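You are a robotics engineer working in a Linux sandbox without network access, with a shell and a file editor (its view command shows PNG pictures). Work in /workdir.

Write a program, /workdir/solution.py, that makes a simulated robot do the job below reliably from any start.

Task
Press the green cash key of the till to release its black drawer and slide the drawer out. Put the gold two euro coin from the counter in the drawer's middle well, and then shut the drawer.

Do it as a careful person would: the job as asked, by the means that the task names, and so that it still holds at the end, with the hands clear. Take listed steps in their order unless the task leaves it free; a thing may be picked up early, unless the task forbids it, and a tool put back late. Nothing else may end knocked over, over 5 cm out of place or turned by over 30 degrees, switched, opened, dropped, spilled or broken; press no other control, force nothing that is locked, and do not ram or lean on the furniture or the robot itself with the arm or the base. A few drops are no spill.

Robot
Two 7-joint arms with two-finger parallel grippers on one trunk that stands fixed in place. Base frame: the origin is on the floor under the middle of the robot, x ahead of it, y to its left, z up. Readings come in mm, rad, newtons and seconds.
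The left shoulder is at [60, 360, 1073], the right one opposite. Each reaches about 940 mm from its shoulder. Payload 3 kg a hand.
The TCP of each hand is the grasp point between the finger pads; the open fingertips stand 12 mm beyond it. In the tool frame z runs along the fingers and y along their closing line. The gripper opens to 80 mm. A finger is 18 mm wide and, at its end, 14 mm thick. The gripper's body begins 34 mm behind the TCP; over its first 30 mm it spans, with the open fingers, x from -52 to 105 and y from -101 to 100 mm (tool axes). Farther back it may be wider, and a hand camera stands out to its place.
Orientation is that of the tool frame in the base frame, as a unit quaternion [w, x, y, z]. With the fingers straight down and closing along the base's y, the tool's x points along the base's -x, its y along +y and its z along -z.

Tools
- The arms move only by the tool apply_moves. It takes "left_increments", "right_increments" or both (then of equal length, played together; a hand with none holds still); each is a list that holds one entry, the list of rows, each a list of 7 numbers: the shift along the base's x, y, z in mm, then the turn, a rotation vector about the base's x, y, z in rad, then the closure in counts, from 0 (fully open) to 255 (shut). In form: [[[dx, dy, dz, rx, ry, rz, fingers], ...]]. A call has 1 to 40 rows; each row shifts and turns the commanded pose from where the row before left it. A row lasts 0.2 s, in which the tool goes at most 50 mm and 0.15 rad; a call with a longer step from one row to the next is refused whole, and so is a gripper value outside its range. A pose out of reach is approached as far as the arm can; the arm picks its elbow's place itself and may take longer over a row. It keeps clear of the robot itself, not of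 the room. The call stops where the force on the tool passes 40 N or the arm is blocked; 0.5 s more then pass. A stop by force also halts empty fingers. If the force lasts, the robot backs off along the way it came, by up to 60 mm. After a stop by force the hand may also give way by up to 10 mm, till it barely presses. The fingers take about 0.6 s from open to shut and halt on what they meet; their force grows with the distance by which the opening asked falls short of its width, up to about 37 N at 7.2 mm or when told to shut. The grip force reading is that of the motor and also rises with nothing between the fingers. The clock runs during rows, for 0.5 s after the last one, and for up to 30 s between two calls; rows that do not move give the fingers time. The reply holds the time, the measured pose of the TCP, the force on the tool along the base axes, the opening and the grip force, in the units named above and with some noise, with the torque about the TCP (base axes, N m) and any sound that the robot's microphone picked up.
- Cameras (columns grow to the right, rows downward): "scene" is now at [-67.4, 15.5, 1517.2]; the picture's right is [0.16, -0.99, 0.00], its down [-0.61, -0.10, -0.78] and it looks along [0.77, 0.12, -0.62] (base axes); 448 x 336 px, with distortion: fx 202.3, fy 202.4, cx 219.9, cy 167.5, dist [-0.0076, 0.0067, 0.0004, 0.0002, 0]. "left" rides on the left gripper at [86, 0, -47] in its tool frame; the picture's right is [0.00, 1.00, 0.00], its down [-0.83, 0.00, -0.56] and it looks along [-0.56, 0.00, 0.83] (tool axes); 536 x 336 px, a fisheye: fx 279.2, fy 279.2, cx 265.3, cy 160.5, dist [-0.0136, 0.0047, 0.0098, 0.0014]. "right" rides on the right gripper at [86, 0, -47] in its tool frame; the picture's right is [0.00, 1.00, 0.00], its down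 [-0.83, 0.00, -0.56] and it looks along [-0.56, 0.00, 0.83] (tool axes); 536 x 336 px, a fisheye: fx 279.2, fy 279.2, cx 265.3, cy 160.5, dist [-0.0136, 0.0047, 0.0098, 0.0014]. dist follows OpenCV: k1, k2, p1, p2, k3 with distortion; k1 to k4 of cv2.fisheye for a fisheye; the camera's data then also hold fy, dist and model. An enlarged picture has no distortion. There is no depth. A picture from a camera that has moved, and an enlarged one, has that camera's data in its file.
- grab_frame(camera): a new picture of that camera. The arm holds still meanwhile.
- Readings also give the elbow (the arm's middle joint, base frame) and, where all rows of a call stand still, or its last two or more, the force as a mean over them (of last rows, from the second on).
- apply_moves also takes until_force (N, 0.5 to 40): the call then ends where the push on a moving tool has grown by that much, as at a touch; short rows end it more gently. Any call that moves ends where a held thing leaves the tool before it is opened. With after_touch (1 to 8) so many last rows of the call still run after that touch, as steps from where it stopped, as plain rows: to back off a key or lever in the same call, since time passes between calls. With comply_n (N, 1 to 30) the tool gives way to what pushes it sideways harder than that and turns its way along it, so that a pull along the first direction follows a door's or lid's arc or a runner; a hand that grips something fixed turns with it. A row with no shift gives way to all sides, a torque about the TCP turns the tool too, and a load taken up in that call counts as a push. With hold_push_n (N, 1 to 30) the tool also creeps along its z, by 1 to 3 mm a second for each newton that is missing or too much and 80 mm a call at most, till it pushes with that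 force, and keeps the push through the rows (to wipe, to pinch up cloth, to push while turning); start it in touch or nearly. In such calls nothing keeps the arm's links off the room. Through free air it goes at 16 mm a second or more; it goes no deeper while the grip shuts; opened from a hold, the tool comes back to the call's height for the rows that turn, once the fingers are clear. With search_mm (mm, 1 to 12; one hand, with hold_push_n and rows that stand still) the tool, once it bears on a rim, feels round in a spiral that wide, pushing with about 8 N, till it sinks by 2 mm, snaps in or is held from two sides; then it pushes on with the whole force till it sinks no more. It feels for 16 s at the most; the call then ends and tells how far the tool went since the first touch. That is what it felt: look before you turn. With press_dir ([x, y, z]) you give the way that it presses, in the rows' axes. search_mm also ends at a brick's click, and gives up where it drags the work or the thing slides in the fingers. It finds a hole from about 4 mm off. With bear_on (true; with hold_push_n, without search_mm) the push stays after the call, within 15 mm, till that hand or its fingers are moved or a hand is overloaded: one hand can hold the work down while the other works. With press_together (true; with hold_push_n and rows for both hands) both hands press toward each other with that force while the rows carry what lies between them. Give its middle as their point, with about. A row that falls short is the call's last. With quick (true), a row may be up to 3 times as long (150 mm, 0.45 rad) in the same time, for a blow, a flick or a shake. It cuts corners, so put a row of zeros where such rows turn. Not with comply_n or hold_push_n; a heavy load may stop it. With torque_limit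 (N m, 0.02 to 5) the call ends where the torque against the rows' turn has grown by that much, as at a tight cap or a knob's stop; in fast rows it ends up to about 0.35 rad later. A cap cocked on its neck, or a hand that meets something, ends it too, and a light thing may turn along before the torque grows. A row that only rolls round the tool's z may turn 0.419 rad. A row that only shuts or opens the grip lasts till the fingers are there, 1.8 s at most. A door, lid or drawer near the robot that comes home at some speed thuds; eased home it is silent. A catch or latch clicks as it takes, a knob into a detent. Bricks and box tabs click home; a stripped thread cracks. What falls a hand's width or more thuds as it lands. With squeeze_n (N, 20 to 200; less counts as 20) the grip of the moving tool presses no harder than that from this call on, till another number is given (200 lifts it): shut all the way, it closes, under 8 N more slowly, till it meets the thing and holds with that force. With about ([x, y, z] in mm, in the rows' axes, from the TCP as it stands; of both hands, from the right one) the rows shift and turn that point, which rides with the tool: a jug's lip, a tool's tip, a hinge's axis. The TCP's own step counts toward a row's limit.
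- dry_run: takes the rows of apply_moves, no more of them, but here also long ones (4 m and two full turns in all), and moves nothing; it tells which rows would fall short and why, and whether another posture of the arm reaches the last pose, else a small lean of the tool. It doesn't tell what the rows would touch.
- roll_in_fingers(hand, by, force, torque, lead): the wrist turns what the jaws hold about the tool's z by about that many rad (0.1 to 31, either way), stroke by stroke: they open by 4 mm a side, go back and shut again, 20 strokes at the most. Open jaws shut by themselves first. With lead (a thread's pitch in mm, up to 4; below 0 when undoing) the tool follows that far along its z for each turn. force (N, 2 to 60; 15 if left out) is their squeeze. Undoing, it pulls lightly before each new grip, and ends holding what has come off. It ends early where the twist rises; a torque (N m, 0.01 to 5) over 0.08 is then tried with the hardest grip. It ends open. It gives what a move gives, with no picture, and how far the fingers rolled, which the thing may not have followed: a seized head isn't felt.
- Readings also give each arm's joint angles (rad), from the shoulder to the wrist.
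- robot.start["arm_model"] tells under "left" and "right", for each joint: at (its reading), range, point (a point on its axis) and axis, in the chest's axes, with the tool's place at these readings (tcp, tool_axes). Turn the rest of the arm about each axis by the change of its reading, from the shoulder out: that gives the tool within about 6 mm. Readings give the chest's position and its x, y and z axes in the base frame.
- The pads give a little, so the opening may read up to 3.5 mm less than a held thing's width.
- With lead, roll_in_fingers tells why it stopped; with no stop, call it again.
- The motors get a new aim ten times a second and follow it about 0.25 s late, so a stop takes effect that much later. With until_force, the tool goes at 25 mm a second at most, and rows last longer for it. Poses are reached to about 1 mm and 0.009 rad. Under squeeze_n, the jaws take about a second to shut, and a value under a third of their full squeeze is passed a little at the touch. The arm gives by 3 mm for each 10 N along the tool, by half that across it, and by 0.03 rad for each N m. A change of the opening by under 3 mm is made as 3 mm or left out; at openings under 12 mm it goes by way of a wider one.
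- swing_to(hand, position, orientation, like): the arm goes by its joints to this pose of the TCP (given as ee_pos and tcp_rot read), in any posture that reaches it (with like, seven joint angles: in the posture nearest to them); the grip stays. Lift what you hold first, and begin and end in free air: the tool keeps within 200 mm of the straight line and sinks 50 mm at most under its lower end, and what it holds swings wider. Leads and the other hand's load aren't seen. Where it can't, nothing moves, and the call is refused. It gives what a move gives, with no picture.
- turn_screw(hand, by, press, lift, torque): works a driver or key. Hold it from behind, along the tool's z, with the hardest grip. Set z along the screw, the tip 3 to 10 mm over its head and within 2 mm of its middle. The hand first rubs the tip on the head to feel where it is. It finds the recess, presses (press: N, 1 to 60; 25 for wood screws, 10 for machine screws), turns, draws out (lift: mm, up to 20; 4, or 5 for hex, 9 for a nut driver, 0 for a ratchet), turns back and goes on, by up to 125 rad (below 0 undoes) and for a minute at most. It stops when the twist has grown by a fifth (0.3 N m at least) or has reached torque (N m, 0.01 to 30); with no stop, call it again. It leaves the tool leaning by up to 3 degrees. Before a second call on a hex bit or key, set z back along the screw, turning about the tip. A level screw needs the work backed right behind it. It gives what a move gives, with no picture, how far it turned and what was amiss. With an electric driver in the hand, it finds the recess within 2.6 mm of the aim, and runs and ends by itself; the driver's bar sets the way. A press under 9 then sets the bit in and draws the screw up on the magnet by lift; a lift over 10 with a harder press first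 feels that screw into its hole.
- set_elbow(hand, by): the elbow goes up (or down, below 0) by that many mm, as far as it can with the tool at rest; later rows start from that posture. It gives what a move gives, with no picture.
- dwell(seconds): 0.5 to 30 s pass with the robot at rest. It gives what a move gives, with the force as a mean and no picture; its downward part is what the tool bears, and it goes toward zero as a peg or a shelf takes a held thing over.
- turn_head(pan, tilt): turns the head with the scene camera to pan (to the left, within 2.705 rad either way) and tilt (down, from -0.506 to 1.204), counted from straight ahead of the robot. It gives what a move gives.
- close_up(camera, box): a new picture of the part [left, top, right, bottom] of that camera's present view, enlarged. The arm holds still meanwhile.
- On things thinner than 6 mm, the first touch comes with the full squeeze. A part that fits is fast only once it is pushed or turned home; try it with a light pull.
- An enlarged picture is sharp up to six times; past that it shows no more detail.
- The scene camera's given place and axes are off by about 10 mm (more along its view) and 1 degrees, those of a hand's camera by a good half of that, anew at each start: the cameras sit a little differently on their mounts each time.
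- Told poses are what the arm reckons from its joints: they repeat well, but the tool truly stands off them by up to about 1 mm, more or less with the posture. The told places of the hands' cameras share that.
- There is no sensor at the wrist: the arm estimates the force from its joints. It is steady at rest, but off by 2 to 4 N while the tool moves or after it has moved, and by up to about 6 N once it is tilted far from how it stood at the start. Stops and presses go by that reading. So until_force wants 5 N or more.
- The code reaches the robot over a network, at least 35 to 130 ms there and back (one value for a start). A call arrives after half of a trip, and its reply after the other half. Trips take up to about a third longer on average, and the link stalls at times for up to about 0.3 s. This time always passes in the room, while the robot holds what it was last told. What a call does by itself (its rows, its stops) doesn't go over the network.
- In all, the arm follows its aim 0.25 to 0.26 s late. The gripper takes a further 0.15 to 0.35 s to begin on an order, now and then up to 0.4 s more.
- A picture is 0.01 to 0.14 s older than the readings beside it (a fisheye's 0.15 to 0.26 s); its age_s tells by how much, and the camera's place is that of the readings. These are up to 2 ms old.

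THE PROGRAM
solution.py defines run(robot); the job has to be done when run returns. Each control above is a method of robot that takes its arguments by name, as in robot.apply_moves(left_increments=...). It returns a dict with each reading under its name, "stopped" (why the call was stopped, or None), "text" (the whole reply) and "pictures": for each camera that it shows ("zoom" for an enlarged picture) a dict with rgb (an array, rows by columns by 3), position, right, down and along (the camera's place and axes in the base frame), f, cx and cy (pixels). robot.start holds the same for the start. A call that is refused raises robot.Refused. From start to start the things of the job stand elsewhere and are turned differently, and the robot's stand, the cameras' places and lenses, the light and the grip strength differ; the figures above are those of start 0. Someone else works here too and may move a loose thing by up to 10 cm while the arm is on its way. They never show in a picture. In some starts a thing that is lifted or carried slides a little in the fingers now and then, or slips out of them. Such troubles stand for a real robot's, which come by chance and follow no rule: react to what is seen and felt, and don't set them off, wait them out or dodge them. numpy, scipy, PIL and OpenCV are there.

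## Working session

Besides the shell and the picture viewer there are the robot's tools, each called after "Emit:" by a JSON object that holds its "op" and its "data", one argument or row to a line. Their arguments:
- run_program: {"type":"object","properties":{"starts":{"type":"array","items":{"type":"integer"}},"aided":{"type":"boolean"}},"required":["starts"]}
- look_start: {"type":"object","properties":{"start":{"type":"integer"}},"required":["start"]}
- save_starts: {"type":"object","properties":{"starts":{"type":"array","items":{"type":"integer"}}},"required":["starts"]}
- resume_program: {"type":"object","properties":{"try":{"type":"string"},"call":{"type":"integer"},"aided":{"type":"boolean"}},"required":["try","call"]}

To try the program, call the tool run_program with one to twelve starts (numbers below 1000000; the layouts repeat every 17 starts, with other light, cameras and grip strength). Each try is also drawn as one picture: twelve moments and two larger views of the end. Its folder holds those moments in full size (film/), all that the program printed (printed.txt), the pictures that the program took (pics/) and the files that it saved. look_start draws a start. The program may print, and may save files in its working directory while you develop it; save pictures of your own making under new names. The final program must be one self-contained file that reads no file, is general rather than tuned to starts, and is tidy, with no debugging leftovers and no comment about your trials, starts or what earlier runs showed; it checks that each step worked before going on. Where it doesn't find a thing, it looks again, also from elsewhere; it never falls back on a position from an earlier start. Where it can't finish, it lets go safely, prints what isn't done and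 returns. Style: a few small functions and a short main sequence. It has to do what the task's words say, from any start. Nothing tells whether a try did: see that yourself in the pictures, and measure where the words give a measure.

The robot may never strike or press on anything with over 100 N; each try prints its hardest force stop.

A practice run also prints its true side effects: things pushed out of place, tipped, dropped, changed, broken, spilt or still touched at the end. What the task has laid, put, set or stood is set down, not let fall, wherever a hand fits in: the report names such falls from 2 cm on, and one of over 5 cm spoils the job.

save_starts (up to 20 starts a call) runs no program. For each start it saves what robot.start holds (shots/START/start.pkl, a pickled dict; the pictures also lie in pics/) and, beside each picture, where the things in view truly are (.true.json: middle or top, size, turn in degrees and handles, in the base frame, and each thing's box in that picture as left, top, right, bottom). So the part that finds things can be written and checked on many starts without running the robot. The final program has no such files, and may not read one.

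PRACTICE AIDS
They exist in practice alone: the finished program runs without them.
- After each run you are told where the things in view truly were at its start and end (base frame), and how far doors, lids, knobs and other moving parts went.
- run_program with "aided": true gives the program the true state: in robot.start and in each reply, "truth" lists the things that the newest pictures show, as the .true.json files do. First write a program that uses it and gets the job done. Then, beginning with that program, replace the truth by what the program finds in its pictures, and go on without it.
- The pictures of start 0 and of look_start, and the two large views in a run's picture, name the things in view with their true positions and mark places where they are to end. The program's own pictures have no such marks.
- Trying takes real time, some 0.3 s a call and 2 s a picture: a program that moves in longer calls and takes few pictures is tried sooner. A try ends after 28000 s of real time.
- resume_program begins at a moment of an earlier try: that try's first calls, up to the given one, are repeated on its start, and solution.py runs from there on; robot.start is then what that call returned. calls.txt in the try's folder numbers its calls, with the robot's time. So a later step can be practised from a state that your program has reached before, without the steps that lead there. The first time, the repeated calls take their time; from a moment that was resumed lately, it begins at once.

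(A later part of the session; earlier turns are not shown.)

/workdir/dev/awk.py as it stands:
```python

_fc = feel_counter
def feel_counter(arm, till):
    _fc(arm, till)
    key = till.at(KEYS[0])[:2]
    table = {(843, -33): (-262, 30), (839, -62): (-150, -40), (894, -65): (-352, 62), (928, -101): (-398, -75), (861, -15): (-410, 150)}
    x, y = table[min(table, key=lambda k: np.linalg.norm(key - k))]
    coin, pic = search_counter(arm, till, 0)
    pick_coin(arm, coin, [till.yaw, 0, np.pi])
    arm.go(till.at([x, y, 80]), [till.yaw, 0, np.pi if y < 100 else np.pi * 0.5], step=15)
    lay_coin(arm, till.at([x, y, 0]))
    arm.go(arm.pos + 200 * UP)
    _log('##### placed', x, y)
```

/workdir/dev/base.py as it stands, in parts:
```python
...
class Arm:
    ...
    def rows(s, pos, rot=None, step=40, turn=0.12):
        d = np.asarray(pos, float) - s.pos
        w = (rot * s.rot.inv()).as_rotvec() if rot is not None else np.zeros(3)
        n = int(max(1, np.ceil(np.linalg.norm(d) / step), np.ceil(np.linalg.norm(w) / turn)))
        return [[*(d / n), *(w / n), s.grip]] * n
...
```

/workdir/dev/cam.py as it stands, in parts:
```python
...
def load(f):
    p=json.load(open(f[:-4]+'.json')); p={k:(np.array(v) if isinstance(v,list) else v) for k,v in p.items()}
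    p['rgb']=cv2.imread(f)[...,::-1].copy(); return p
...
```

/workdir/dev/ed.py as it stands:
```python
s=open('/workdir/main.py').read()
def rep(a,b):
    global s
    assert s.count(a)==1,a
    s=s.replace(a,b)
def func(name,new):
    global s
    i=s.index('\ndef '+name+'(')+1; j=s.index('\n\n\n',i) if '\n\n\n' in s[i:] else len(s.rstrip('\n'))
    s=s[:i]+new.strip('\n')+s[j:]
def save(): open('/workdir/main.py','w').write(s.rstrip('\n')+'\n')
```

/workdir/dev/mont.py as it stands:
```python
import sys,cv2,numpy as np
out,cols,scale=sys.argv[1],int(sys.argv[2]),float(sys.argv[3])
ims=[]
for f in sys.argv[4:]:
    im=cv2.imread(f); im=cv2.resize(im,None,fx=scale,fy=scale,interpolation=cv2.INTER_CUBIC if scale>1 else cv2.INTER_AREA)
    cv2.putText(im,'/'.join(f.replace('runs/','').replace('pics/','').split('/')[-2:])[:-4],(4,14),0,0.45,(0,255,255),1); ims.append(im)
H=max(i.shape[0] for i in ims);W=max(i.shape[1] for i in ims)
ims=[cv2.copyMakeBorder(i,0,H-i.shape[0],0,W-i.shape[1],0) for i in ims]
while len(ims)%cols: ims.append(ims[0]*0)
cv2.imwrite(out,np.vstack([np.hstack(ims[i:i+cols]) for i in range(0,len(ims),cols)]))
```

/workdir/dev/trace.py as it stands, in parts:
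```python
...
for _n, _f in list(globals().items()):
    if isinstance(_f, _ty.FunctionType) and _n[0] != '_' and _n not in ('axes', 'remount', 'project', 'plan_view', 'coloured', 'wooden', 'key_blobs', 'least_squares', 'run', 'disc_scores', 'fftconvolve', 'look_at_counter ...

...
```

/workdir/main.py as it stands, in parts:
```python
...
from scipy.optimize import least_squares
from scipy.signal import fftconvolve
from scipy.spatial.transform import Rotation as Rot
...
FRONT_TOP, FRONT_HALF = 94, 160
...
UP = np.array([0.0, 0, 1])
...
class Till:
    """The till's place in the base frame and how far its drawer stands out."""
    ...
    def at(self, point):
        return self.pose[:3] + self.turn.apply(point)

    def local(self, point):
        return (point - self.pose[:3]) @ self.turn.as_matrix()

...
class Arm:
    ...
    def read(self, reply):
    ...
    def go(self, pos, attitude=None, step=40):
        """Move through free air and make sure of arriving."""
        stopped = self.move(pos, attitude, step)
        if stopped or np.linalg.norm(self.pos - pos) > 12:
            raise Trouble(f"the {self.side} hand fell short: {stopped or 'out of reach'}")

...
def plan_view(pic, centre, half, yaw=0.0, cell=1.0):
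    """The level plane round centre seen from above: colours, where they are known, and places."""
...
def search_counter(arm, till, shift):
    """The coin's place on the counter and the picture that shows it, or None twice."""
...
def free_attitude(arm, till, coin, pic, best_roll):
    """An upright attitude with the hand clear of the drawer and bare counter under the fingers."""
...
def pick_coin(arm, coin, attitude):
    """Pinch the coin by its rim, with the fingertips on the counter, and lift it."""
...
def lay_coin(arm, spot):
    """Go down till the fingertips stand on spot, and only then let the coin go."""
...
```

Emit:
{"op": "run_program", "data": {
  "starts": [1,2,3,4,5],
  "aided": true
}}

```text
start 1: the program ran to its end; ended at 238 s after 159 calls; force stops 0; side effects: none; picture: runs/014_start1/film.png
truly, at the start (base frame, mm): cash key middle [843.0, -33.0, 994.0], slid to -0.0 (shut 0.0, open 4.0); cash drawer middle [857.0, 84.0, 884.0], slid to 0.0 (shut 0.0, open 220.0); two euro coin middle [318.0, 25.0, 851.0], turned -86.0 degrees; drum tap middle [862.0, 400.0, 1160.0], turned to 0.0 degrees (shut 0.0, open 90.0); screw cap middle [520.0, 491.0, 1010.0], turned -86.0 degrees; till power switch middle [844.0, 173.0, 992.0], turned to -8.0 degrees (shut 8.0, open -8.0); zero key middle [835.0, 83.0, 994.0], slid to -0.0 (shut 0.0, open 4.0); card reader middle [515.0, 280.0, 876.0], turned -78.0 degrees; card reader five key middle [475.0, 272.0, 881.0], slid to -0.0 (shut 0.0, open 2.0); double zero key middle [838.0, 47.0, 994.0], slid to -0.0 (shut 0.0, open 4.0); one key middle [875.0, 85.0, 994.0], slid to -0.0 (shut 0.0, open 4.0); card reader enter key middle [447.0, 249.0, 875.0], slid to -0.0 (shut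 0.0, open 2.0); card reader cancel key middle [440.0, 281.0, 875.0], slid to -0.0 (shut 0.0, open 2.0); two key middle [878.0, 50.0, 994.0], slid to -0.0 (shut 0.0, open 4.0); screw cap middle [533.0, 582.0, 1010.0], turned -86.0 degrees; four key middle [915.0, 88.0, 994.0], slid to -0.0 (shut 0.0, open 4.0)
truly, at the end (base frame, mm): cash key middle [843.0, -33.0, 994.0], slid to -0.0 (shut 0.0, open 4.0); cash drawer middle [857.0, 84.0, 884.0], slid to -0.0 (shut 0.0, open 220.0); two euro coin middle [817.0, 82.0, 865.0], turned 4.0 degrees; zero key middle [835.0, 83.0, 994.0], slid to -0.0 (shut 0.0, open 4.0); double zero key middle [838.0, 47.0, 994.0], slid to -0.0 (shut 0.0, open 4.0); till power switch middle [844.0, 173.0, 992.0], turned to -8.0 degrees (shut 8.0, open -8.0); one key middle [875.0, 85.0, 994.0], slid to -0.0 (shut 0.0, open 4.0); two key middle [878.0, 50.0, 994.0], slid to -0.0 (shut 0.0, open 4.0); three key middle [880.0, 14.0, 994.0], slid to -0.0 (shut 0.0, open 4.0); four key middle [915.0, 88.0, 994.0], slid to -0.0 (shut 0.0, open 4.0); card key middle [883.0, -30.0, 994.0], slid to -0.0 (shut 0.0, open 4.0); five key middle [917.0, 52.0, 994.0], slid to -0.0 (shut 0.0, open 4.0); six key middle [920.0, 17.0, 994.0], slid to -0.0 (shut 0.0, open 4.0); screw cap middle [520.0, 491.0, 1010.0], turned -86.0 degrees; plus key middle [923.0, -27.0, 994.0], slid to -0.0 (shut 0.0, open 4.0); seven key middle [955.0, 91.0, 994.0], slid to -0.0 (shut 0.0, open 4.0)
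truly, parts that move: cash key slides from 0 (shut) to 4 (open) mm: -0 at the start, -0 to 3.7 on the way, -0 at the end; cash drawer slides from 0 (shut) to 220 (open) mm: 0 at the start, 0 to 214.3 on the way, -0 at the end; drum tap turns from 0 (shut) to 90 (open) degrees: 0 at the start, 0 to 0 on the way, 0 at the end; till power switch turns from 8 (shut) to -8 (open) degrees: -8 at the start, -8 to -8 on the way, -8 at the end; zero key slides from 0 (shut) to 4 (open) mm: -0 at the start, -0 to -0 on the way, -0 at the end; card reader five key slides from 0 (shut) to 2 (open) mm: -0 at the start, -0 to -0 on the way, -0 at the end; double zero key slides from 0 (shut) to 4 (open) mm: -0 at the start, -0 to -0 on the way, -0 at the end; one key slides from 0 (shut) to 4 (open) mm: -0 at the start, -0 to -0 on the way, -0 at the end
Done: the coin lies in the middle well and the drawer is shut.

start 2: the program ran to its end; ended at 346 s after 235 calls; force stops 0; side effects: none; picture: runs/014_start2/film.png
truly, at the start (base frame, mm): cash key middle [839.0, -62.0, 994.0], slid to -0.0 (shut 0.0, open 4.0); cash drawer middle [862.0, 54.0, 884.0], slid to 0.0 (shut 0.0, open 220.0); two euro coin middle [320.0, 43.0, 851.0], turned -91.0 degrees; screw cap middle [563.0, 489.0, 1010.0], turned -91.0 degrees; card reader five key middle [498.0, 274.0, 881.0], slid to -0.0 (shut 0.0, open 2.0); card reader enter key middle [468.0, 254.0, 875.0], slid to -0.0 (shut 0.0, open 2.0); card reader cancel key middle [464.0, 286.0, 875.0], slid to -0.0 (shut 0.0, open 2.0); card reader middle [539.0, 279.0, 876.0], turned -83.0 degrees; desk bell middle [339.0, 292.0, 881.0], turned -91.0 degrees; bank card middle [397.0, 141.0, 850.0],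 turned -79.0 degrees; screw cap middle [584.0, 578.0, 1010.0], turned -91.0 degrees; empty refill bottle middle [563.0, 489.0, 932.0], turned -91.0 degrees; drum tap middle [896.0, 368.0, 1160.0], turned to 0.0 degrees (shut 0.0, open 90.0)
truly, at the end (base frame, mm): cash key middle [839.0, -62.0, 994.0], slid to -0.0 (shut 0.0, open 4.0); cash drawer middle [862.0, 54.0, 884.0], slid to -0.0 (shut 0.0, open 220.0); two euro coin middle [827.0, 54.0, 865.0], turned -81.0 degrees; zero key middle [840.0, 54.0, 994.0], slid to -0.0 (shut 0.0, open 4.0); double zero key middle [840.0, 18.0, 994.0], slid to -0.0 (shut 0.0, open 4.0); till power switch middle [857.0, 144.0, 992.0], turned to -8.0 degrees (shut 8.0, open -8.0); one key middle [880.0, 54.0, 994.0], slid to -0.0 (shut 0.0, open 4.0); two key middle [880.0, 18.0, 994.0], slid to -0.0 (shut 0.0, open 4.0); three key middle [879.0, -18.0, 994.0], slid to -0.0 (shut 0.0, open 4.0); four key middle [920.0, 53.0, 994.0], slid to -0.0 (shut 0.0, open 4.0); card key middle [879.0, -62.0, 994.0], slid to -0.0 (shut 0.0, open 4.0); five key middle [920.0, 17.0, 994.0], slid to -0.0 (shut 0.0, open 4.0); six key middle [919.0, -19.0, 994.0], slid to -0.0 (shut 0.0, open 4.0); plus key middle [919.0, -63.0, 994.0], slid to -0.0 (shut 0.0, open 4.0); screw cap middle [563.0, 489.0, 1010.0], turned -91.0 degrees; seven key middle [960.0, 52.0, 994.0], slid to -0.0 (shut 0.0, open 4.0)
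truly, parts that move: cash key slides from 0 (shut) to 4 (open) mm: -0 at the start, -0 to 3.8 on the way, -0 at the end; cash drawer slides from 0 (shut) to 220 (open) mm: 0 at the start, 0 to 214.1 on the way, -0 at the end; card reader five key slides from 0 (shut) to 2 (open) mm: -0 at the start, -0 to -0 on the way, -0 at the end; card reader enter key slides from 0 (shut) to 2 (open) mm: -0 at the start, -0 to -0 on the way, -0 at the end; card reader cancel key slides from 0 (shut) to 2 (open) mm: -0 at the start, -0 to -0 on the way, -0 at the end; drum tap turns from 0 (shut) to 90 (open) degrees: 0 at the start, 0 to 0 on the way, 0 at the end; card key slides from 0 (shut) to 4 (open) mm: -0 at the start, -0 to -0 on the way, -0 at the end; double zero key slides from 0 (shut) to 4 (open) mm: -0 at the start, -0 to -0 on the way, -0 at the end
Looking again: the coin slipped out of the fingers.
Done: the coin lies in the middle well and the drawer is shut.

start 3: the program ran to its end; ended at 125 s after 88 calls; force stops 0; side effects: none; picture: runs/014_start3/film.png
truly, at the start (base frame, mm): cash key middle [894.0, -65.0, 994.0], slid to -0.0 (shut 0.0, open 4.0); cash drawer middle [911.0, 52.0, 884.0], slid to 0.0 (shut 0.0, open 220.0); two euro coin middle [370.0, 5.0, 851.0], turned -87.0 degrees; screw cap middle [583.0, 466.0, 1010.0], turned -87.0 degrees; drum tap middle [923.0, 367.0, 1160.0], turned to 0.0 degrees (shut 0.0, open 90.0); screw cap middle [599.0, 557.0, 1010.0], turned -87.0 degrees; card reader five key middle [533.0, 248.0, 881.0], slid to -0.0 (shut 0.0, open 2.0)
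truly, at the end (base frame, mm): cash key middle [894.0, -65.0, 994.0], slid to -0.0 (shut 0.0, open 4.0); cash drawer middle [699.0, 41.0, 884.0], slid to 212.2 (shut 0.0, open 220.0); two euro coin middle [437.0, 93.0, 852.0], turned -87.0 degrees; middle coin well top [643.0, 39.0, 864.0], turned -87.0 degrees; two cent coin middle [658.0, 125.0, 865.0], turned -87.0 degrees; one euro coin middle [616.0, 158.0, 865.0], turned -87.0 degrees; zero key middle [889.0, 51.0, 994.0], slid to -0.0 (shut 0.0, open 4.0); till power switch middle [900.0, 141.0, 992.0], turned to -8.0 degrees (shut 8.0, open -8.0); screw cap middle [583.0, 466.0, 1010.0], turned -87.0 degrees; double zero key middle [891.0, 15.0, 994.0], slid to -0.0 (shut 0.0, open 4.0); card reader five key middle [533.0, 248.0, 881.0], slid to -0.0 (shut 0.0, open 2.0); card reader middle [573.0, 256.0, 876.0], turned -79.0 degrees; card reader enter key middle [504.0, 226.0, 875.0], slid to -0.0 (shut 0.0, open 2.0); one key middle [929.0, 53.0, 994.0], slid to -0.0 (shut 0.0, open 4.0); card reader cancel key middle [498.0, 258.0, 875.0], slid to -0.0 (shut 0.0, open 2.0); screw cap middle [599.0, 557.0, 1010.0], turned -87.0 degrees
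truly, parts that move: cash key slides from 0 (shut) to 4 (open) mm: -0 at the start, -0 to 3.8 on the way, -0 at the end; cash drawer slides from 0 (shut) to 220 (open) mm: 0 at the start, 0 to 212.2 on the way, 212.2 at the end; drum tap turns from 0 (shut) to 90 (open) degrees: 0 at the start, 0 to 0 on the way, 0 at the end; card reader five key slides from 0 (shut) to 2 (open) mm: -0 at the start, -0 to -0 on the way, -0 at the end; double zero key slides from 0 (shut) to 4 (open) mm: -0 at the start, -0 to -0 on the way, -0 at the end; card key slides from 0 (shut) to 4 (open) mm: -0 at the start, -0 to -0 on the way, -0 at the end; zero key slides from 0 (shut) to 4 (open) mm: -0 at the start, -0 to -0 on the way, -0 at the end; three key slides from 0 (shut) to 4 (open) mm: -0 at the start, -0 to -0 on the way, -0 at the end
Not done: open the drawer, put the coin in the middle well, shut the drawer (the drawer's front is not in sight).

start 4: the program ran to its end; ended at 50 s after 36 calls; force stops 0; side effects: none; picture: runs/014_start4/film.png
truly, at the start (base frame, mm): cash key middle [928.0, -101.0, 994.0], slid to -0.0 (shut 0.0, open 4.0); cash drawer middle [959.0, 12.0, 884.0], slid to 0.0 (shut 0.0, open 220.0); two euro coin middle [417.0, 35.0, 851.0], turned -95.0 degrees; screw cap middle [687.0, 465.0, 1010.0], turned -95.0 degrees; desk bell middle [452.0, 283.0, 881.0], turned -95.0 degrees; card reader cancel key middle [576.0, 270.0, 875.0], slid to -0.0 (shut 0.0, open 2.0); card reader enter key middle [578.0, 237.0, 875.0], slid to -0.0 (shut 0.0, open 2.0); card reader five key middle [609.0, 255.0, 881.0], slid to -0.0 (shut 0.0, open 2.0)
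truly, at the end (base frame, mm): cash key middle [928.0, -101.0, 994.0], slid to -0.0 (shut 0.0, open 4.0); cash drawer middle [959.0, 12.0, 884.0], slid to 0.0 (shut 0.0, open 220.0); two euro coin middle [439.0, 113.0, 851.0], turned -90.0 degrees; dip dish middle [508.0, -22.0, 865.0], turned -95.0 degrees; bank card middle [500.0, 129.0, 850.0], turned -83.0 degrees; desk bell middle [452.0, 283.0, 881.0], turned -95.0 degrees; card reader enter key middle [578.0, 237.0, 875.0], slid to -0.0 (shut 0.0, open 2.0); card reader cancel key middle [576.0, 270.0, 875.0], slid to -0.0 (shut 0.0, open 2.0); card reader five key middle [609.0, 255.0, 881.0], slid to -0.0 (shut 0.0, open 2.0); screw cap middle [687.0, 465.0, 1010.0], turned -95.0 degrees; card reader middle [651.0, 258.0, 876.0], turned -87.0 degrees; screw cap middle [714.0, 554.0, 1010.0], turned -95.0 degrees
truly, parts that move: cash key slides from 0 (shut) to 4 (open) mm: -0 at the start, -0 to -0 on the way, -0 at the end; cash drawer slides from 0 (shut) to 220 (open) mm: 0 at the start, 0 to 0 on the way, 0 at the end; card reader cancel key slides from 0 (shut) to 2 (open) mm: -0 at the start, -0 to -0 on the way, -0 at the end; card reader enter key slides from 0 (shut) to 2 (open) mm: -0 at the start, -0 to -0 on the way, -0 at the end; card reader five key slides from 0 (shut) to 2 (open) mm: -0 at the start, -0 to -0 on the way, -0 at the end; double zero key slides from 0 (shut) to 4 (open) mm: -0 at the start, -0 to -0 on the way, -0 at the end; card key slides from 0 (shut) to 4 (open) mm: -0 at the start, -0 to -0 on the way, -0 at the end; three key slides from 0 (shut) to 4 (open) mm: -0 at the start, -0 to -0 on the way, -0 at the end
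Not done: open the drawer, put the coin in the middle well, shut the drawer (the coin is no longer where it was seen).

start 5: the program ran to its end; ended at 171 s after 110 calls; force stops 0; side effects: none; picture: runs/014_start5/film.png
truly, at the start (base frame, mm): cash key middle [861.0, -15.0, 994.0], slid to -0.0 (shut 0.0, open 4.0); cash drawer middle [893.0, 99.0, 884.0], slid to 0.0 (shut 0.0, open 220.0); two euro coin middle [351.0, 126.0, 851.0], turned -95.0 degrees; screw cap middle [624.0, 554.0, 1010.0], turned -95.0 degrees; card reader five key middle [545.0, 344.0, 881.0], slid to -0.0 (shut 0.0, open 2.0); card reader enter key middle [514.0, 326.0, 875.0], slid to -0.0 (shut 0.0, open 2.0); card reader cancel key middle [512.0, 359.0, 875.0], slid to -0.0 (shut 0.0, open 2.0); card reader middle [586.0, 347.0, 876.0], turned -87.0 degrees
truly, at the end (base frame, mm): cash key middle [861.0, -15.0, 994.0], slid to -0.0 (shut 0.0, open 4.0); cash drawer middle [893.0, 99.0, 884.0], slid to -0.0 (shut 0.0, open 220.0); two euro coin middle [857.0, 103.0, 865.0], turned -138.0 degrees; zero key middle [871.0, 101.0, 994.0], slid to -0.0 (shut 0.0, open 4.0); double zero key middle [868.0, 65.0, 994.0], slid to -0.0 (shut 0.0, open 4.0); till power switch middle [894.0, 189.0, 992.0], turned to -8.0 degrees (shut 8.0, open -8.0); one key middle [911.0, 98.0, 994.0], slid to -0.0 (shut 0.0, open 4.0); two key middle [908.0, 62.0, 994.0], slid to -0.0 (shut 0.0, open 4.0); three key middle [905.0, 26.0, 994.0], slid to -0.0 (shut 0.0, open 4.0); four key middle [951.0, 94.0, 994.0], slid to -0.0 (shut 0.0, open 4.0); card key middle [901.0, -18.0, 994.0], slid to -0.0 (shut 0.0, open 4.0); five key middle [947.0, 58.0, 994.0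], slid to -0.0 (shut 0.0, open 4.0); six key middle [944.0, 22.0, 994.0], slid to -0.0 (shut 0.0, open 4.0); plus key middle [941.0, -22.0, 994.0], slid to -0.0 (shut 0.0, open 4.0); seven key middle [990.0, 91.0, 994.0], slid to -0.0 (shut 0.0, open 4.0); eight key middle [987.0, 55.0, 994.0], slid to -0.0 (shut 0.0, open 4.0)
truly, parts that move: cash key slides from 0 (shut) to 4 (open) mm: -0 at the start, -0 to 3.9 on the way, -0 at the end; cash drawer slides from 0 (shut) to 220 (open) mm: 0 at the start, 0 to 212.9 on the way, -0 at the end; card reader five key slides from 0 (shut) to 2 (open) mm: -0 at the start, -0 to -0 on the way, -0 at the end; card reader enter key slides from 0 (shut) to 2 (open) mm: -0 at the start, -0 to -0 on the way, -0 at the end; card reader cancel key slides from 0 (shut) to 2 (open) mm: -0 at the start, -0 to -0 on the way, -0 at the end; card key slides from 0 (shut) to 4 (open) mm: -0 at the start, -0 to -0 on the way, -0 at the end; double zero key slides from 0 (shut) to 4 (open) mm: -0 at the start, -0 to -0 on the way, -0 at the end; three key slides from 0 (shut) to 4 (open) mm: -0 at the start, -0 to -0 on the way, -0 at the end
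Done: the coin lies in the middle well and the drawer is shut.
```

```bash
cd /workdir && P=runs/014_start3/pics; python dev/mont.py pics/s3.png 4 0.7 $(ls $P/*right.png | tail -8); grep -E 'drawer_out|free_att' runs/014_start3/log.txt; python - <<'E'
import sys,glob,pickle
from main import *
for f in sorted(glob.glob('runs/014_start3/d*.pkl'))[-7:]+sorted(glob.glob('runs/013_start*/d0[127].pkl')):
    d=pickle.load(open(f,'rb')); till=Till(d['till'])
    rgb,seen,pl=plan_view(d['pic'],till.at([-110,100,FRONT_TOP]),150,till.yaw)
    x=till.local(d['tcp'])[0]+30; i=int(round(x+260))
    hsv=cv2.cvtColor(np.median(rgb[:,115:186],axis=1)[None],cv2.COLOR_RGB2HSV)[0]
    print(f[5:],round(x),*[f"{k}:({hsv[i+k,0]:.0f},{hsv[i+k,1]:.2f},{hsv[i+k,2]:.2f})" for k in (-30,-10,4,14,25)])
E
```

```text
= drawer_out 101.00 (0.0s)
014_start3/d04.pkl -101 -30:(31,0.25,0.59) -10:(30,0.33,0.51) 4:(220,0.17,0.29) 14:(227,0.31,0.02) 25:(14,0.16,0.04)
014_start3/d05.pkl -212 -30:(33,0.22,0.70) -10:(34,0.25,0.61) 4:(218,0.17,0.34) 14:(285,0.18,0.02) 25:(287,0.04,0.04)
014_start3/d06.pkl -1 -30:(218,0.13,0.27) -10:(219,0.14,0.23) 4:(221,0.13,0.20) 14:(224,0.10,0.21) 25:(227,0.10,0.15)
014_start3/d07.pkl -100 -30:(237,0.08,0.16) -10:(212,0.12,0.15) 4:(218,0.06,0.24) 14:(27,0.06,0.05) 25:(225,0.16,0.12)
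014_start3/d08.pkl -211 -30:(34,0.22,0.75) -10:(34,0.25,0.64) 4:(220,0.16,0.34) 14:(343,0.06,0.04) 25:(328,0.05,0.05)
014_start3/d09.pkl 0 -30:(220,0.15,0.21) -10:(219,0.14,0.17) 4:(215,0.13,0.16) 14:(219,0.13,0.33) 25:(220,0.13,0.22)
014_start3/d10.pkl -100 -30:(217,0.14,0.32) -10:(216,0.12,0.26) 4:(213,0.11,0.21) 14:(262,0.04,0.08) 25:(214,0.14,0.19)
013_start13/d01.pkl -100 -30:(27,0.31,0.76) -10:(28,0.37,0.63) 4:(252,0.06,0.30) 14:(0,0.23,0.05) 25:(335,0.25,0.06)
013_start13/d02.pkl -212 -30:(25,0.27,0.80) -10:(29,0.31,0.70) 4:(244,0.07,0.37) 14:(19,0.49,0.05) 25:(10,0.14,0.05)
013_start13/d07.pkl 0 -30:(31,0.36,0.67) -10:(25,0.39,0.52) 4:(265,0.05,0.24) 14:(274,0.05,0.27) 25:(283,0.04,0.17)
013_start6/d01.pkl -100 -30:(29,0.31,0.71) -10:(28,0.37,0.58) 4:(232,0.09,0.33) 14:(23,0.36,0.06) 25:(6,0.17,0.06)
013_start6/d02.pkl -212 -30:(31,0.29,0.85) -10:(31,0.31,0.72) 4:(227,0.09,0.40) 14:(291,0.08,0.06) 25:(7,0.12,0.07)
013_start6/d07.pkl 0 -30:(32,0.35,0.76) -10:(28,0.37,0.57) 4:(227,0.07,0.30) 14:(237,0.04,0.32) 25:(254,0.05,0.21)
013_start8/d01.pkl -100 -30:(30,0.48,0.57) -10:(29,0.50,0.49) 4:(20,0.08,0.23) 14:(22,0.67,0.03) 25:(14,0.49,0.03)
013_start8/d02.pkl -212 -30:(31,0.39,0.69) -10:(32,0.46,0.60) 4:(21,0.08,0.25) 14:(26,0.70,0.07) 25:(22,0.47,0.03)
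013_start8/d07.pkl 0 -30:(31,0.46,0.59) -10:(28,0.48,0.48) 4:(25,0.09,0.25) 14:(19,0.10,0.22) 25:(25,0.14,0.16)
013_start9/d01.pkl -100 -30:(33,0.40,0.47) -10:(34,0.42,0.38) 4:(214,0.07,0.19) 14:(39,0.20,0.04) 25:(32,0.13,0.05)
013_start9/d02.pkl -212 -30:(38,0.37,0.54) -10:(35,0.38,0.43) 4:(209,0.07,0.19) 14:(350,0.10,0.03) 25:(1,0.08,0.05)
013_start9/d07.pkl -3 -30:(35,0.43,0.50) -10:(32,0.45,0.37) 4:(46,0.05,0.21) 14:(32,0.09,0.15) 25:(50,0.05,0.14)
```

View /workdir/pics/s3.png

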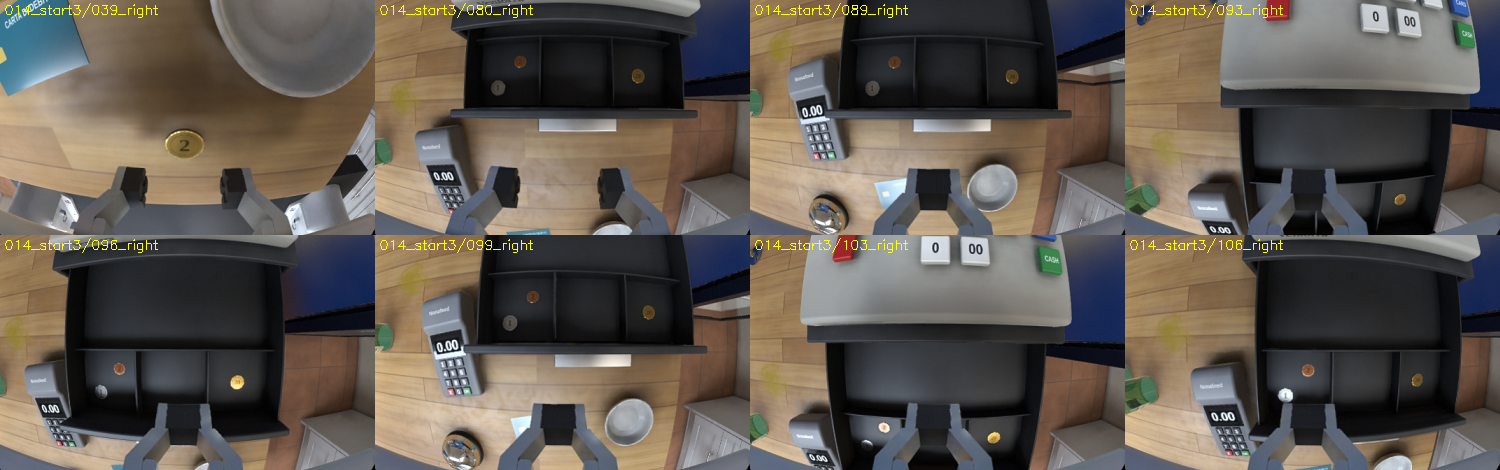

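```bash
cd /workdir && for r in runs/013_* runs/014_*; do for f in $r/d*.pkl; do cp $f data/$(basename $r)_$(basename $f); done; done; PYTHONPATH=dev python - <<'E'
from ed import *
func('wooden','''
def wooden(rgb):
    """Where a view that shows mostly counter shows its bare wood, in shade or glare too."""
    warmth = cv2.GaussianBlur(rgb[..., 0] - rgb[..., 2], (0, 0), 1.0)
    return warmth > 0.45 * np.median(warmth)
''')
func('drawer_out','''
def drawer_out(pic, till):
    """How far the drawer stands out, from where the wood gives way to its black front, or None."""
    rgb, seen, places = plan_view(pic, till.at([-110, 100, FRONT_TOP]), 150, till.yaw)
    beside_tab = slice(115, 186)
    warmth = np.median(rgb[:, beside_tab] @ [1, 0, -0.8], axis=1)
    edge = np.convolve(warmth, np.r_[-np.ones(6), np.ones(6)] / 6, "same")
    edge *= ndimage.minimum_filter(seen[:, beside_tab].all(1), 15, mode="constant")
    return -till.local(places[edge.argmax(), 150])[0] if edge.max() > 0.085 else None
''')
save()
E
cat > dev/evd.py <<'E'
import sys,glob,pickle; sys.path.insert(0,'.')
from main import *
o=[]; ims=[]
for f in sorted(glob.glob(sys.argv[1])):
    d=pickle.load(open(f,'rb')); till=Till(d['till'])
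    if d['who']=='measure_drawer':
        rgb, seen, places = plan_view(d['pic'], till.at([-110, 100, FRONT_TOP]), 150, till.yaw)
        b = slice(115, 186)
        warmth = np.median(rgb[:, b] @ [1, 0, -0.8], axis=1)
        edge = np.convolve(warmth, np.r_[-np.ones(6), np.ones(6)] / 6, "same")
        edge *= ndimage.minimum_filter(seen[:, b].all(1), 15, mode="constant")
        i=edge.argmax(); e=edge[i]; edge[max(0,i-7):i+8]=0
        o.append(f"{-till.local(d['tcp'])[0]-30:.0f}>{260-i}:{e:.2f}/{edge.max():.2f}")
    if d['who'] in('look_at_counter','search_counter') and np.abs(till.local(d['tcp'])[:2]-[-430,0]).max()<5 and f.split('_d')[0] not in [x[0] for x in ims]:
        rgb,seen,pl=plan_view(d['pic'],till.at([-380,0,0]),90,till.yaw)
        im=(rgb*255).astype(np.uint8)[...,::-1].copy(); im[~wooden(rgb),2]=255; ims.append((f.split('_d')[0],im))
print(*o)
ims=[x[1] for x in ims]
while len(ims)%8: ims.append(ims[0]*0)
cv2.imwrite('pics/p.png',np.vstack([np.hstack(ims[i:i+8]) for i in range(0,len(ims),8)]))
E
python dev/evd.py 'data/*.pkl'
```

```text
100>102:0.20/0.19 212>213:0.22/0.03 101>100:0.19/0.17 211>213:0.18/0.03 100>231:0.19/0.10 41>40:0.26/0.06 99>100:0.19/0.19 212>214:0.22/0.05 101>101:0.17/0.15 212>212:0.19/0.02 -1>-1:0.18/0.04 100>225:0.22/0.19 211>212:0.23/0.04 100>99:0.19/0.07 100>102:0.15/0.15 212>213:0.17/0.03 100>103:0.22/0.22 212>213:0.22/0.03 -0>-1:0.19/0.05 100>101:0.21/0.20 212>214:0.23/0.05 -0>-1:0.20/0.06 100>226:0.22/0.19 212>212:0.23/0.03 0>-2:0.18/0.05 100>225:0.15/0.15 212>213:0.15/0.03 3>0:0.14/0.05 100>103:0.16/0.14 212>213:0.17/0.02 100>98:0.15/0.04 212>212:0.17/0.02 1>-2:0.16/0.04 100>100:0.17/0.16 212>212:0.19/0.03 100>100:0.19/0.05 0>-2:0.17/0.05 101>101:0.17/0.15 211>212:0.19/0.03 0>-2:0.18/0.05 101>100:0.18/0.15 212>212:0.18/0.02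 1>76:0.02/0.01 100>210:0.18/0.04 211>212:0.19/0.02 0>76:0.02/0.00 100>213:0.14/0.07 101>220:0.19/0.18 212>212:0.19/0.03 1>-1:0.17/0.05
```

View /workdir/pics/p.png

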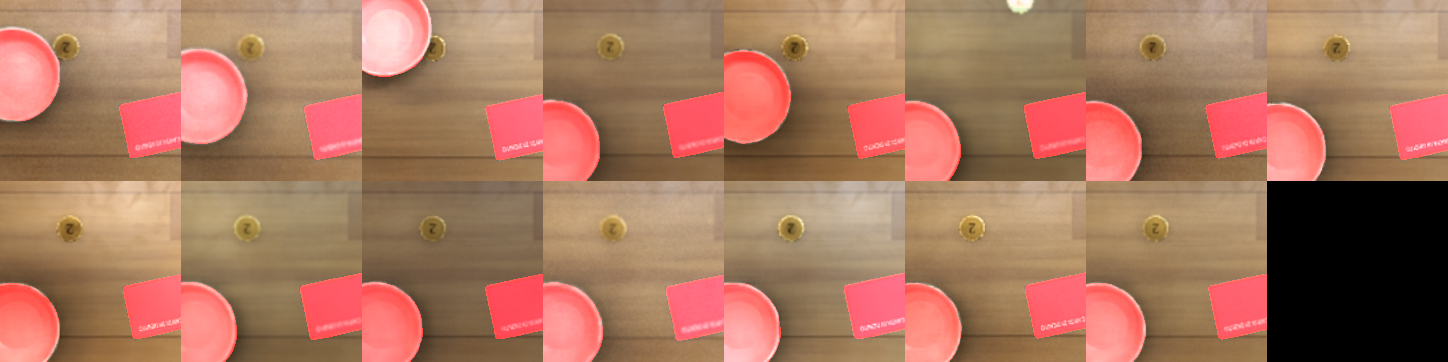

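```bash
cd /workdir && PYTHONPATH=dev python - <<'E'
from ed import *
rep('''    return -till.local(places[edge.argmax(), 150])[0] if edge.max() > 0.085 else None''','''    rows, _ = find_peaks(edge, height=max(0.08, 0.55 * edge.max()), distance=16)
    return -till.local(places[rows[-1], 150])[0] if len(rows) else None''')
rep('import fftconvolve','import fftconvolve, find_peaks')
save()
E
sed -i "s/'fftconvolve',/'fftconvolve', 'find_peaks',/" dev/trace.py
python - <<'E'
import glob,pickle
from main import *
o=[]
for f in sorted(glob.glob('data/*.pkl')):
    d=pickle.load(open(f,'rb')); till=Till(d['till'])
    if d['who']=='measure_drawer':
        r=drawer_out(d['pic'],till); o.append(f"{-till.local(d['tcp'])[0]-30:.0f}>{r if r is None else round(r)}")
print(*o)
E
python - <<'E'
s=open('/workdir/dev/awk.py').read()
s=s.replace('''    coin, pic = search_counter(arm, till, 0)
    pick_coin(arm, coin, [till.yaw, 0, np.pi])
    arm.go(till.at([x, y, 80]), [till.yaw, 0, np.pi if y < 100 else np.pi * 0.5], step=15)
    lay_coin(arm, till.at([x, y, 0]))
''','''    while True:
        try:
            coin, pic = search_counter(arm, till, 0)
            pick_coin(arm, coin, free_attitude(arm, till, coin, pic, np.pi))
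            arm.go(till.at([x, y, 55]), [till.yaw, 0, np.pi if y < 100 else np.pi * 0.5], step=15)
            lay_coin(arm, till.at([x, y, 0]))
            break
        except Missed: arm.go(arm.pos + 100 * UP)
''')
open('/workdir/dev/awk.py','w').write(s)
E
cat main.py dev/trace.py dev/awk.py > solution.py
```

```text
100>102 212>213 101>100 211>213 100>231 41>40 99>100 212>214 101>101 212>212 -1>-1 100>101 211>212 100>99 100>102 212>213 100>103 212>213 -0>-1 100>101 212>214 -0>-1 100>101 212>212 0>-2 100>101 212>213 3>0 100>103 212>213 100>98 212>212 1>-2 100>100 212>212 100>100 0>-2 101>101 211>212 0>-2 101>100 212>212 1>None 100>210 211>212 0>None 100>213 101>102 212>212 1>-1
```

Emit:
{"op": "run_program", "data": {
  "starts": [3,4],
  "aided": true
}}

```text
start 3: the program ran to its end; ended at 171 s after 110 calls; force stops 0; side effects: none; picture: runs/015_start3/film.png
truly, at the start (base frame, mm): cash key middle [894.0, -65.0, 994.0], slid to -0.0 (shut 0.0, open 4.0); cash drawer middle [911.0, 52.0, 884.0], slid to 0.0 (shut 0.0, open 220.0); two euro coin middle [370.0, 5.0, 851.0], turned -87.0 degrees; screw cap middle [583.0, 466.0, 1010.0], turned -87.0 degrees; drum tap middle [923.0, 367.0, 1160.0], turned to 0.0 degrees (shut 0.0, open 90.0); screw cap middle [599.0, 557.0, 1010.0], turned -87.0 degrees; card reader five key middle [533.0, 248.0, 881.0], slid to -0.0 (shut 0.0, open 2.0)
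truly, at the end (base frame, mm): cash key middle [894.0, -65.0, 994.0], slid to -0.0 (shut 0.0, open 4.0); cash drawer middle [911.0, 52.0, 884.0], slid to -0.0 (shut 0.0, open 220.0); two euro coin middle [875.0, 51.0, 865.0], turned -12.0 degrees; zero key middle [889.0, 51.0, 994.0], slid to -0.0 (shut 0.0, open 4.0); double zero key middle [891.0, 15.0, 994.0], slid to -0.0 (shut 0.0, open 4.0); till power switch middle [900.0, 141.0, 992.0], turned to -8.0 degrees (shut 8.0, open -8.0); one key middle [929.0, 53.0, 994.0], slid to -0.0 (shut 0.0, open 4.0); two key middle [931.0, 17.0, 994.0], slid to -0.0 (shut 0.0, open 4.0); three key middle [932.0, -19.0, 994.0], slid to -0.0 (shut 0.0, open 4.0); four key middle [969.0, 55.0, 994.0], slid to -0.0 (shut 0.0, open 4.0); card key middle [934.0, -63.0, 994.0], slid to -0.0 (shut 0.0, open 4.0); five key middle [971.0, 19.0, 994.0], slid to -0.0 (shut 0.0, open 4.0); six key middle [972.0, -17.0, 994.0], slid to -0.0 (shut 0.0, open 4.0); plus key middle [974.0, -61.0, 994.0], slid to -0.0 (shut 0.0, open 4.0); seven key middle [1009.0, 57.0, 994.0], slid to -0.0 (shut 0.0, open 4.0); screw cap middle [583.0, 466.0, 1010.0], turned -87.0 degrees
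truly, parts that move: cash key slides from 0 (shut) to 4 (open) mm: -0 at the start, -0 to 3.7 on the way, -0 at the end; cash drawer slides from 0 (shut) to 220 (open) mm: 0 at the start, 0 to 212.7 on the way, -0 at the end; drum tap turns from 0 (shut) to 90 (open) degrees: 0 at the start, 0 to 0 on the way, 0 at the end; card reader five key slides from 0 (shut) to 2 (open) mm: -0 at the start, -0 to -0 on the way, -0 at the end; double zero key slides from 0 (shut) to 4 (open) mm: -0 at the start, -0 to -0 on the way, -0 at the end; card key slides from 0 (shut) to 4 (open) mm: -0 at the start, -0 to -0 on the way, -0 at the end; zero key slides from 0 (shut) to 4 (open) mm: -0 at the start, -0 to -0 on the way, -0 at the end; three key slides from 0 (shut) to 4 (open) mm: -0 at the start, -0 to -0 on the way, -0 at the end
Done: the coin lies in the middle well and the drawer is shut.

start 4: the program ran to its end; ended at 161 s after 110 calls; force stops 0; side effects: none; picture: runs/015_start4/film.png
truly, at the start (base frame, mm): cash key middle [928.0, -101.0, 994.0], slid to -0.0 (shut 0.0, open 4.0); cash drawer middle [959.0, 12.0, 884.0], slid to 0.0 (shut 0.0, open 220.0); two euro coin middle [417.0, 35.0, 851.0], turned -95.0 degrees; screw cap middle [687.0, 465.0, 1010.0], turned -95.0 degrees; desk bell middle [452.0, 283.0, 881.0], turned -95.0 degrees; card reader cancel key middle [576.0, 270.0, 875.0], slid to -0.0 (shut 0.0, open 2.0); card reader enter key middle [578.0, 237.0, 875.0], slid to -0.0 (shut 0.0, open 2.0); card reader five key middle [609.0, 255.0, 881.0], slid to -0.0 (shut 0.0, open 2.0)
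truly, at the end (base frame, mm): cash key middle [928.0, -101.0, 994.0], slid to -0.0 (shut 0.0, open 4.0); cash drawer middle [959.0, 12.0, 884.0], slid to -0.0 (shut 0.0, open 220.0); two euro coin middle [923.0, 16.0, 865.0], turned -123.0 degrees; zero key middle [937.0, 14.0, 994.0], slid to -0.0 (shut 0.0, open 4.0); double zero key middle [934.0, -22.0, 994.0], slid to -0.0 (shut 0.0, open 4.0); till power switch middle [960.0, 103.0, 992.0], turned to -8.0 degrees (shut 8.0, open -8.0); one key middle [977.0, 11.0, 994.0], slid to -0.0 (shut 0.0, open 4.0); two key middle [974.0, -25.0, 994.0], slid to -0.0 (shut 0.0, open 4.0); three key middle [971.0, -61.0, 994.0], slid to -0.0 (shut 0.0, open 4.0); four key middle [1017.0, 8.0, 994.0], slid to -0.0 (shut 0.0, open 4.0); card key middle [968.0, -105.0, 994.0], slid to -0.0 (shut 0.0, open 4.0); five key middle [1014.0, -28.0, 994.0], slid to -0.0 (shut 0.0, open 4.0); six key middle [1011.0, -64.0, 994.0], slid to -0.0 (shut 0.0, open 4.0); plus key middle [1008.0, -108.0, 994.0], slid to -0.0 (shut 0.0, open 4.0); seven key middle [1057.0, 5.0, 994.0], slid to -0.0 (shut 0.0, open 4.0); eight key middle [1054.0, -31.0, 994.0], slid to -0.0 (shut 0.0, open 4.0)
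truly, parts that move: cash key slides from 0 (shut) to 4 (open) mm: -0 at the start, -0 to 3.8 on the way, -0 at the end; cash drawer slides from 0 (shut) to 220 (open) mm: 0 at the start, 0 to 214.2 on the way, -0 at the end; card reader cancel key slides from 0 (shut) to 2 (open) mm: -0 at the start, -0 to -0 on the way, -0 at the end; card reader enter key slides from 0 (shut) to 2 (open) mm: -0 at the start, -0 to -0 on the way, -0 at the end; card reader five key slides from 0 (shut) to 2 (open) mm: -0 at the start, -0 to -0 on the way, -0 at the end; double zero key slides from 0 (shut) to 4 (open) mm: -0 at the start, -0 to -0 on the way, -0 at the end; card key slides from 0 (shut) to 4 (open) mm: -0 at the start, -0 to -0 on the way, -0 at the end; three key slides from 0 (shut) to 4 (open) mm: -0 at the start, -0 to -0 on the way, -0 at the end
Done: the coin lies in the middle well and the drawer is shut.
```

```bash
cd /workdir && cp main.py dev/main_v3.py && cat main.py dev/trace.py > solution.py
```

```text
(no output)
```

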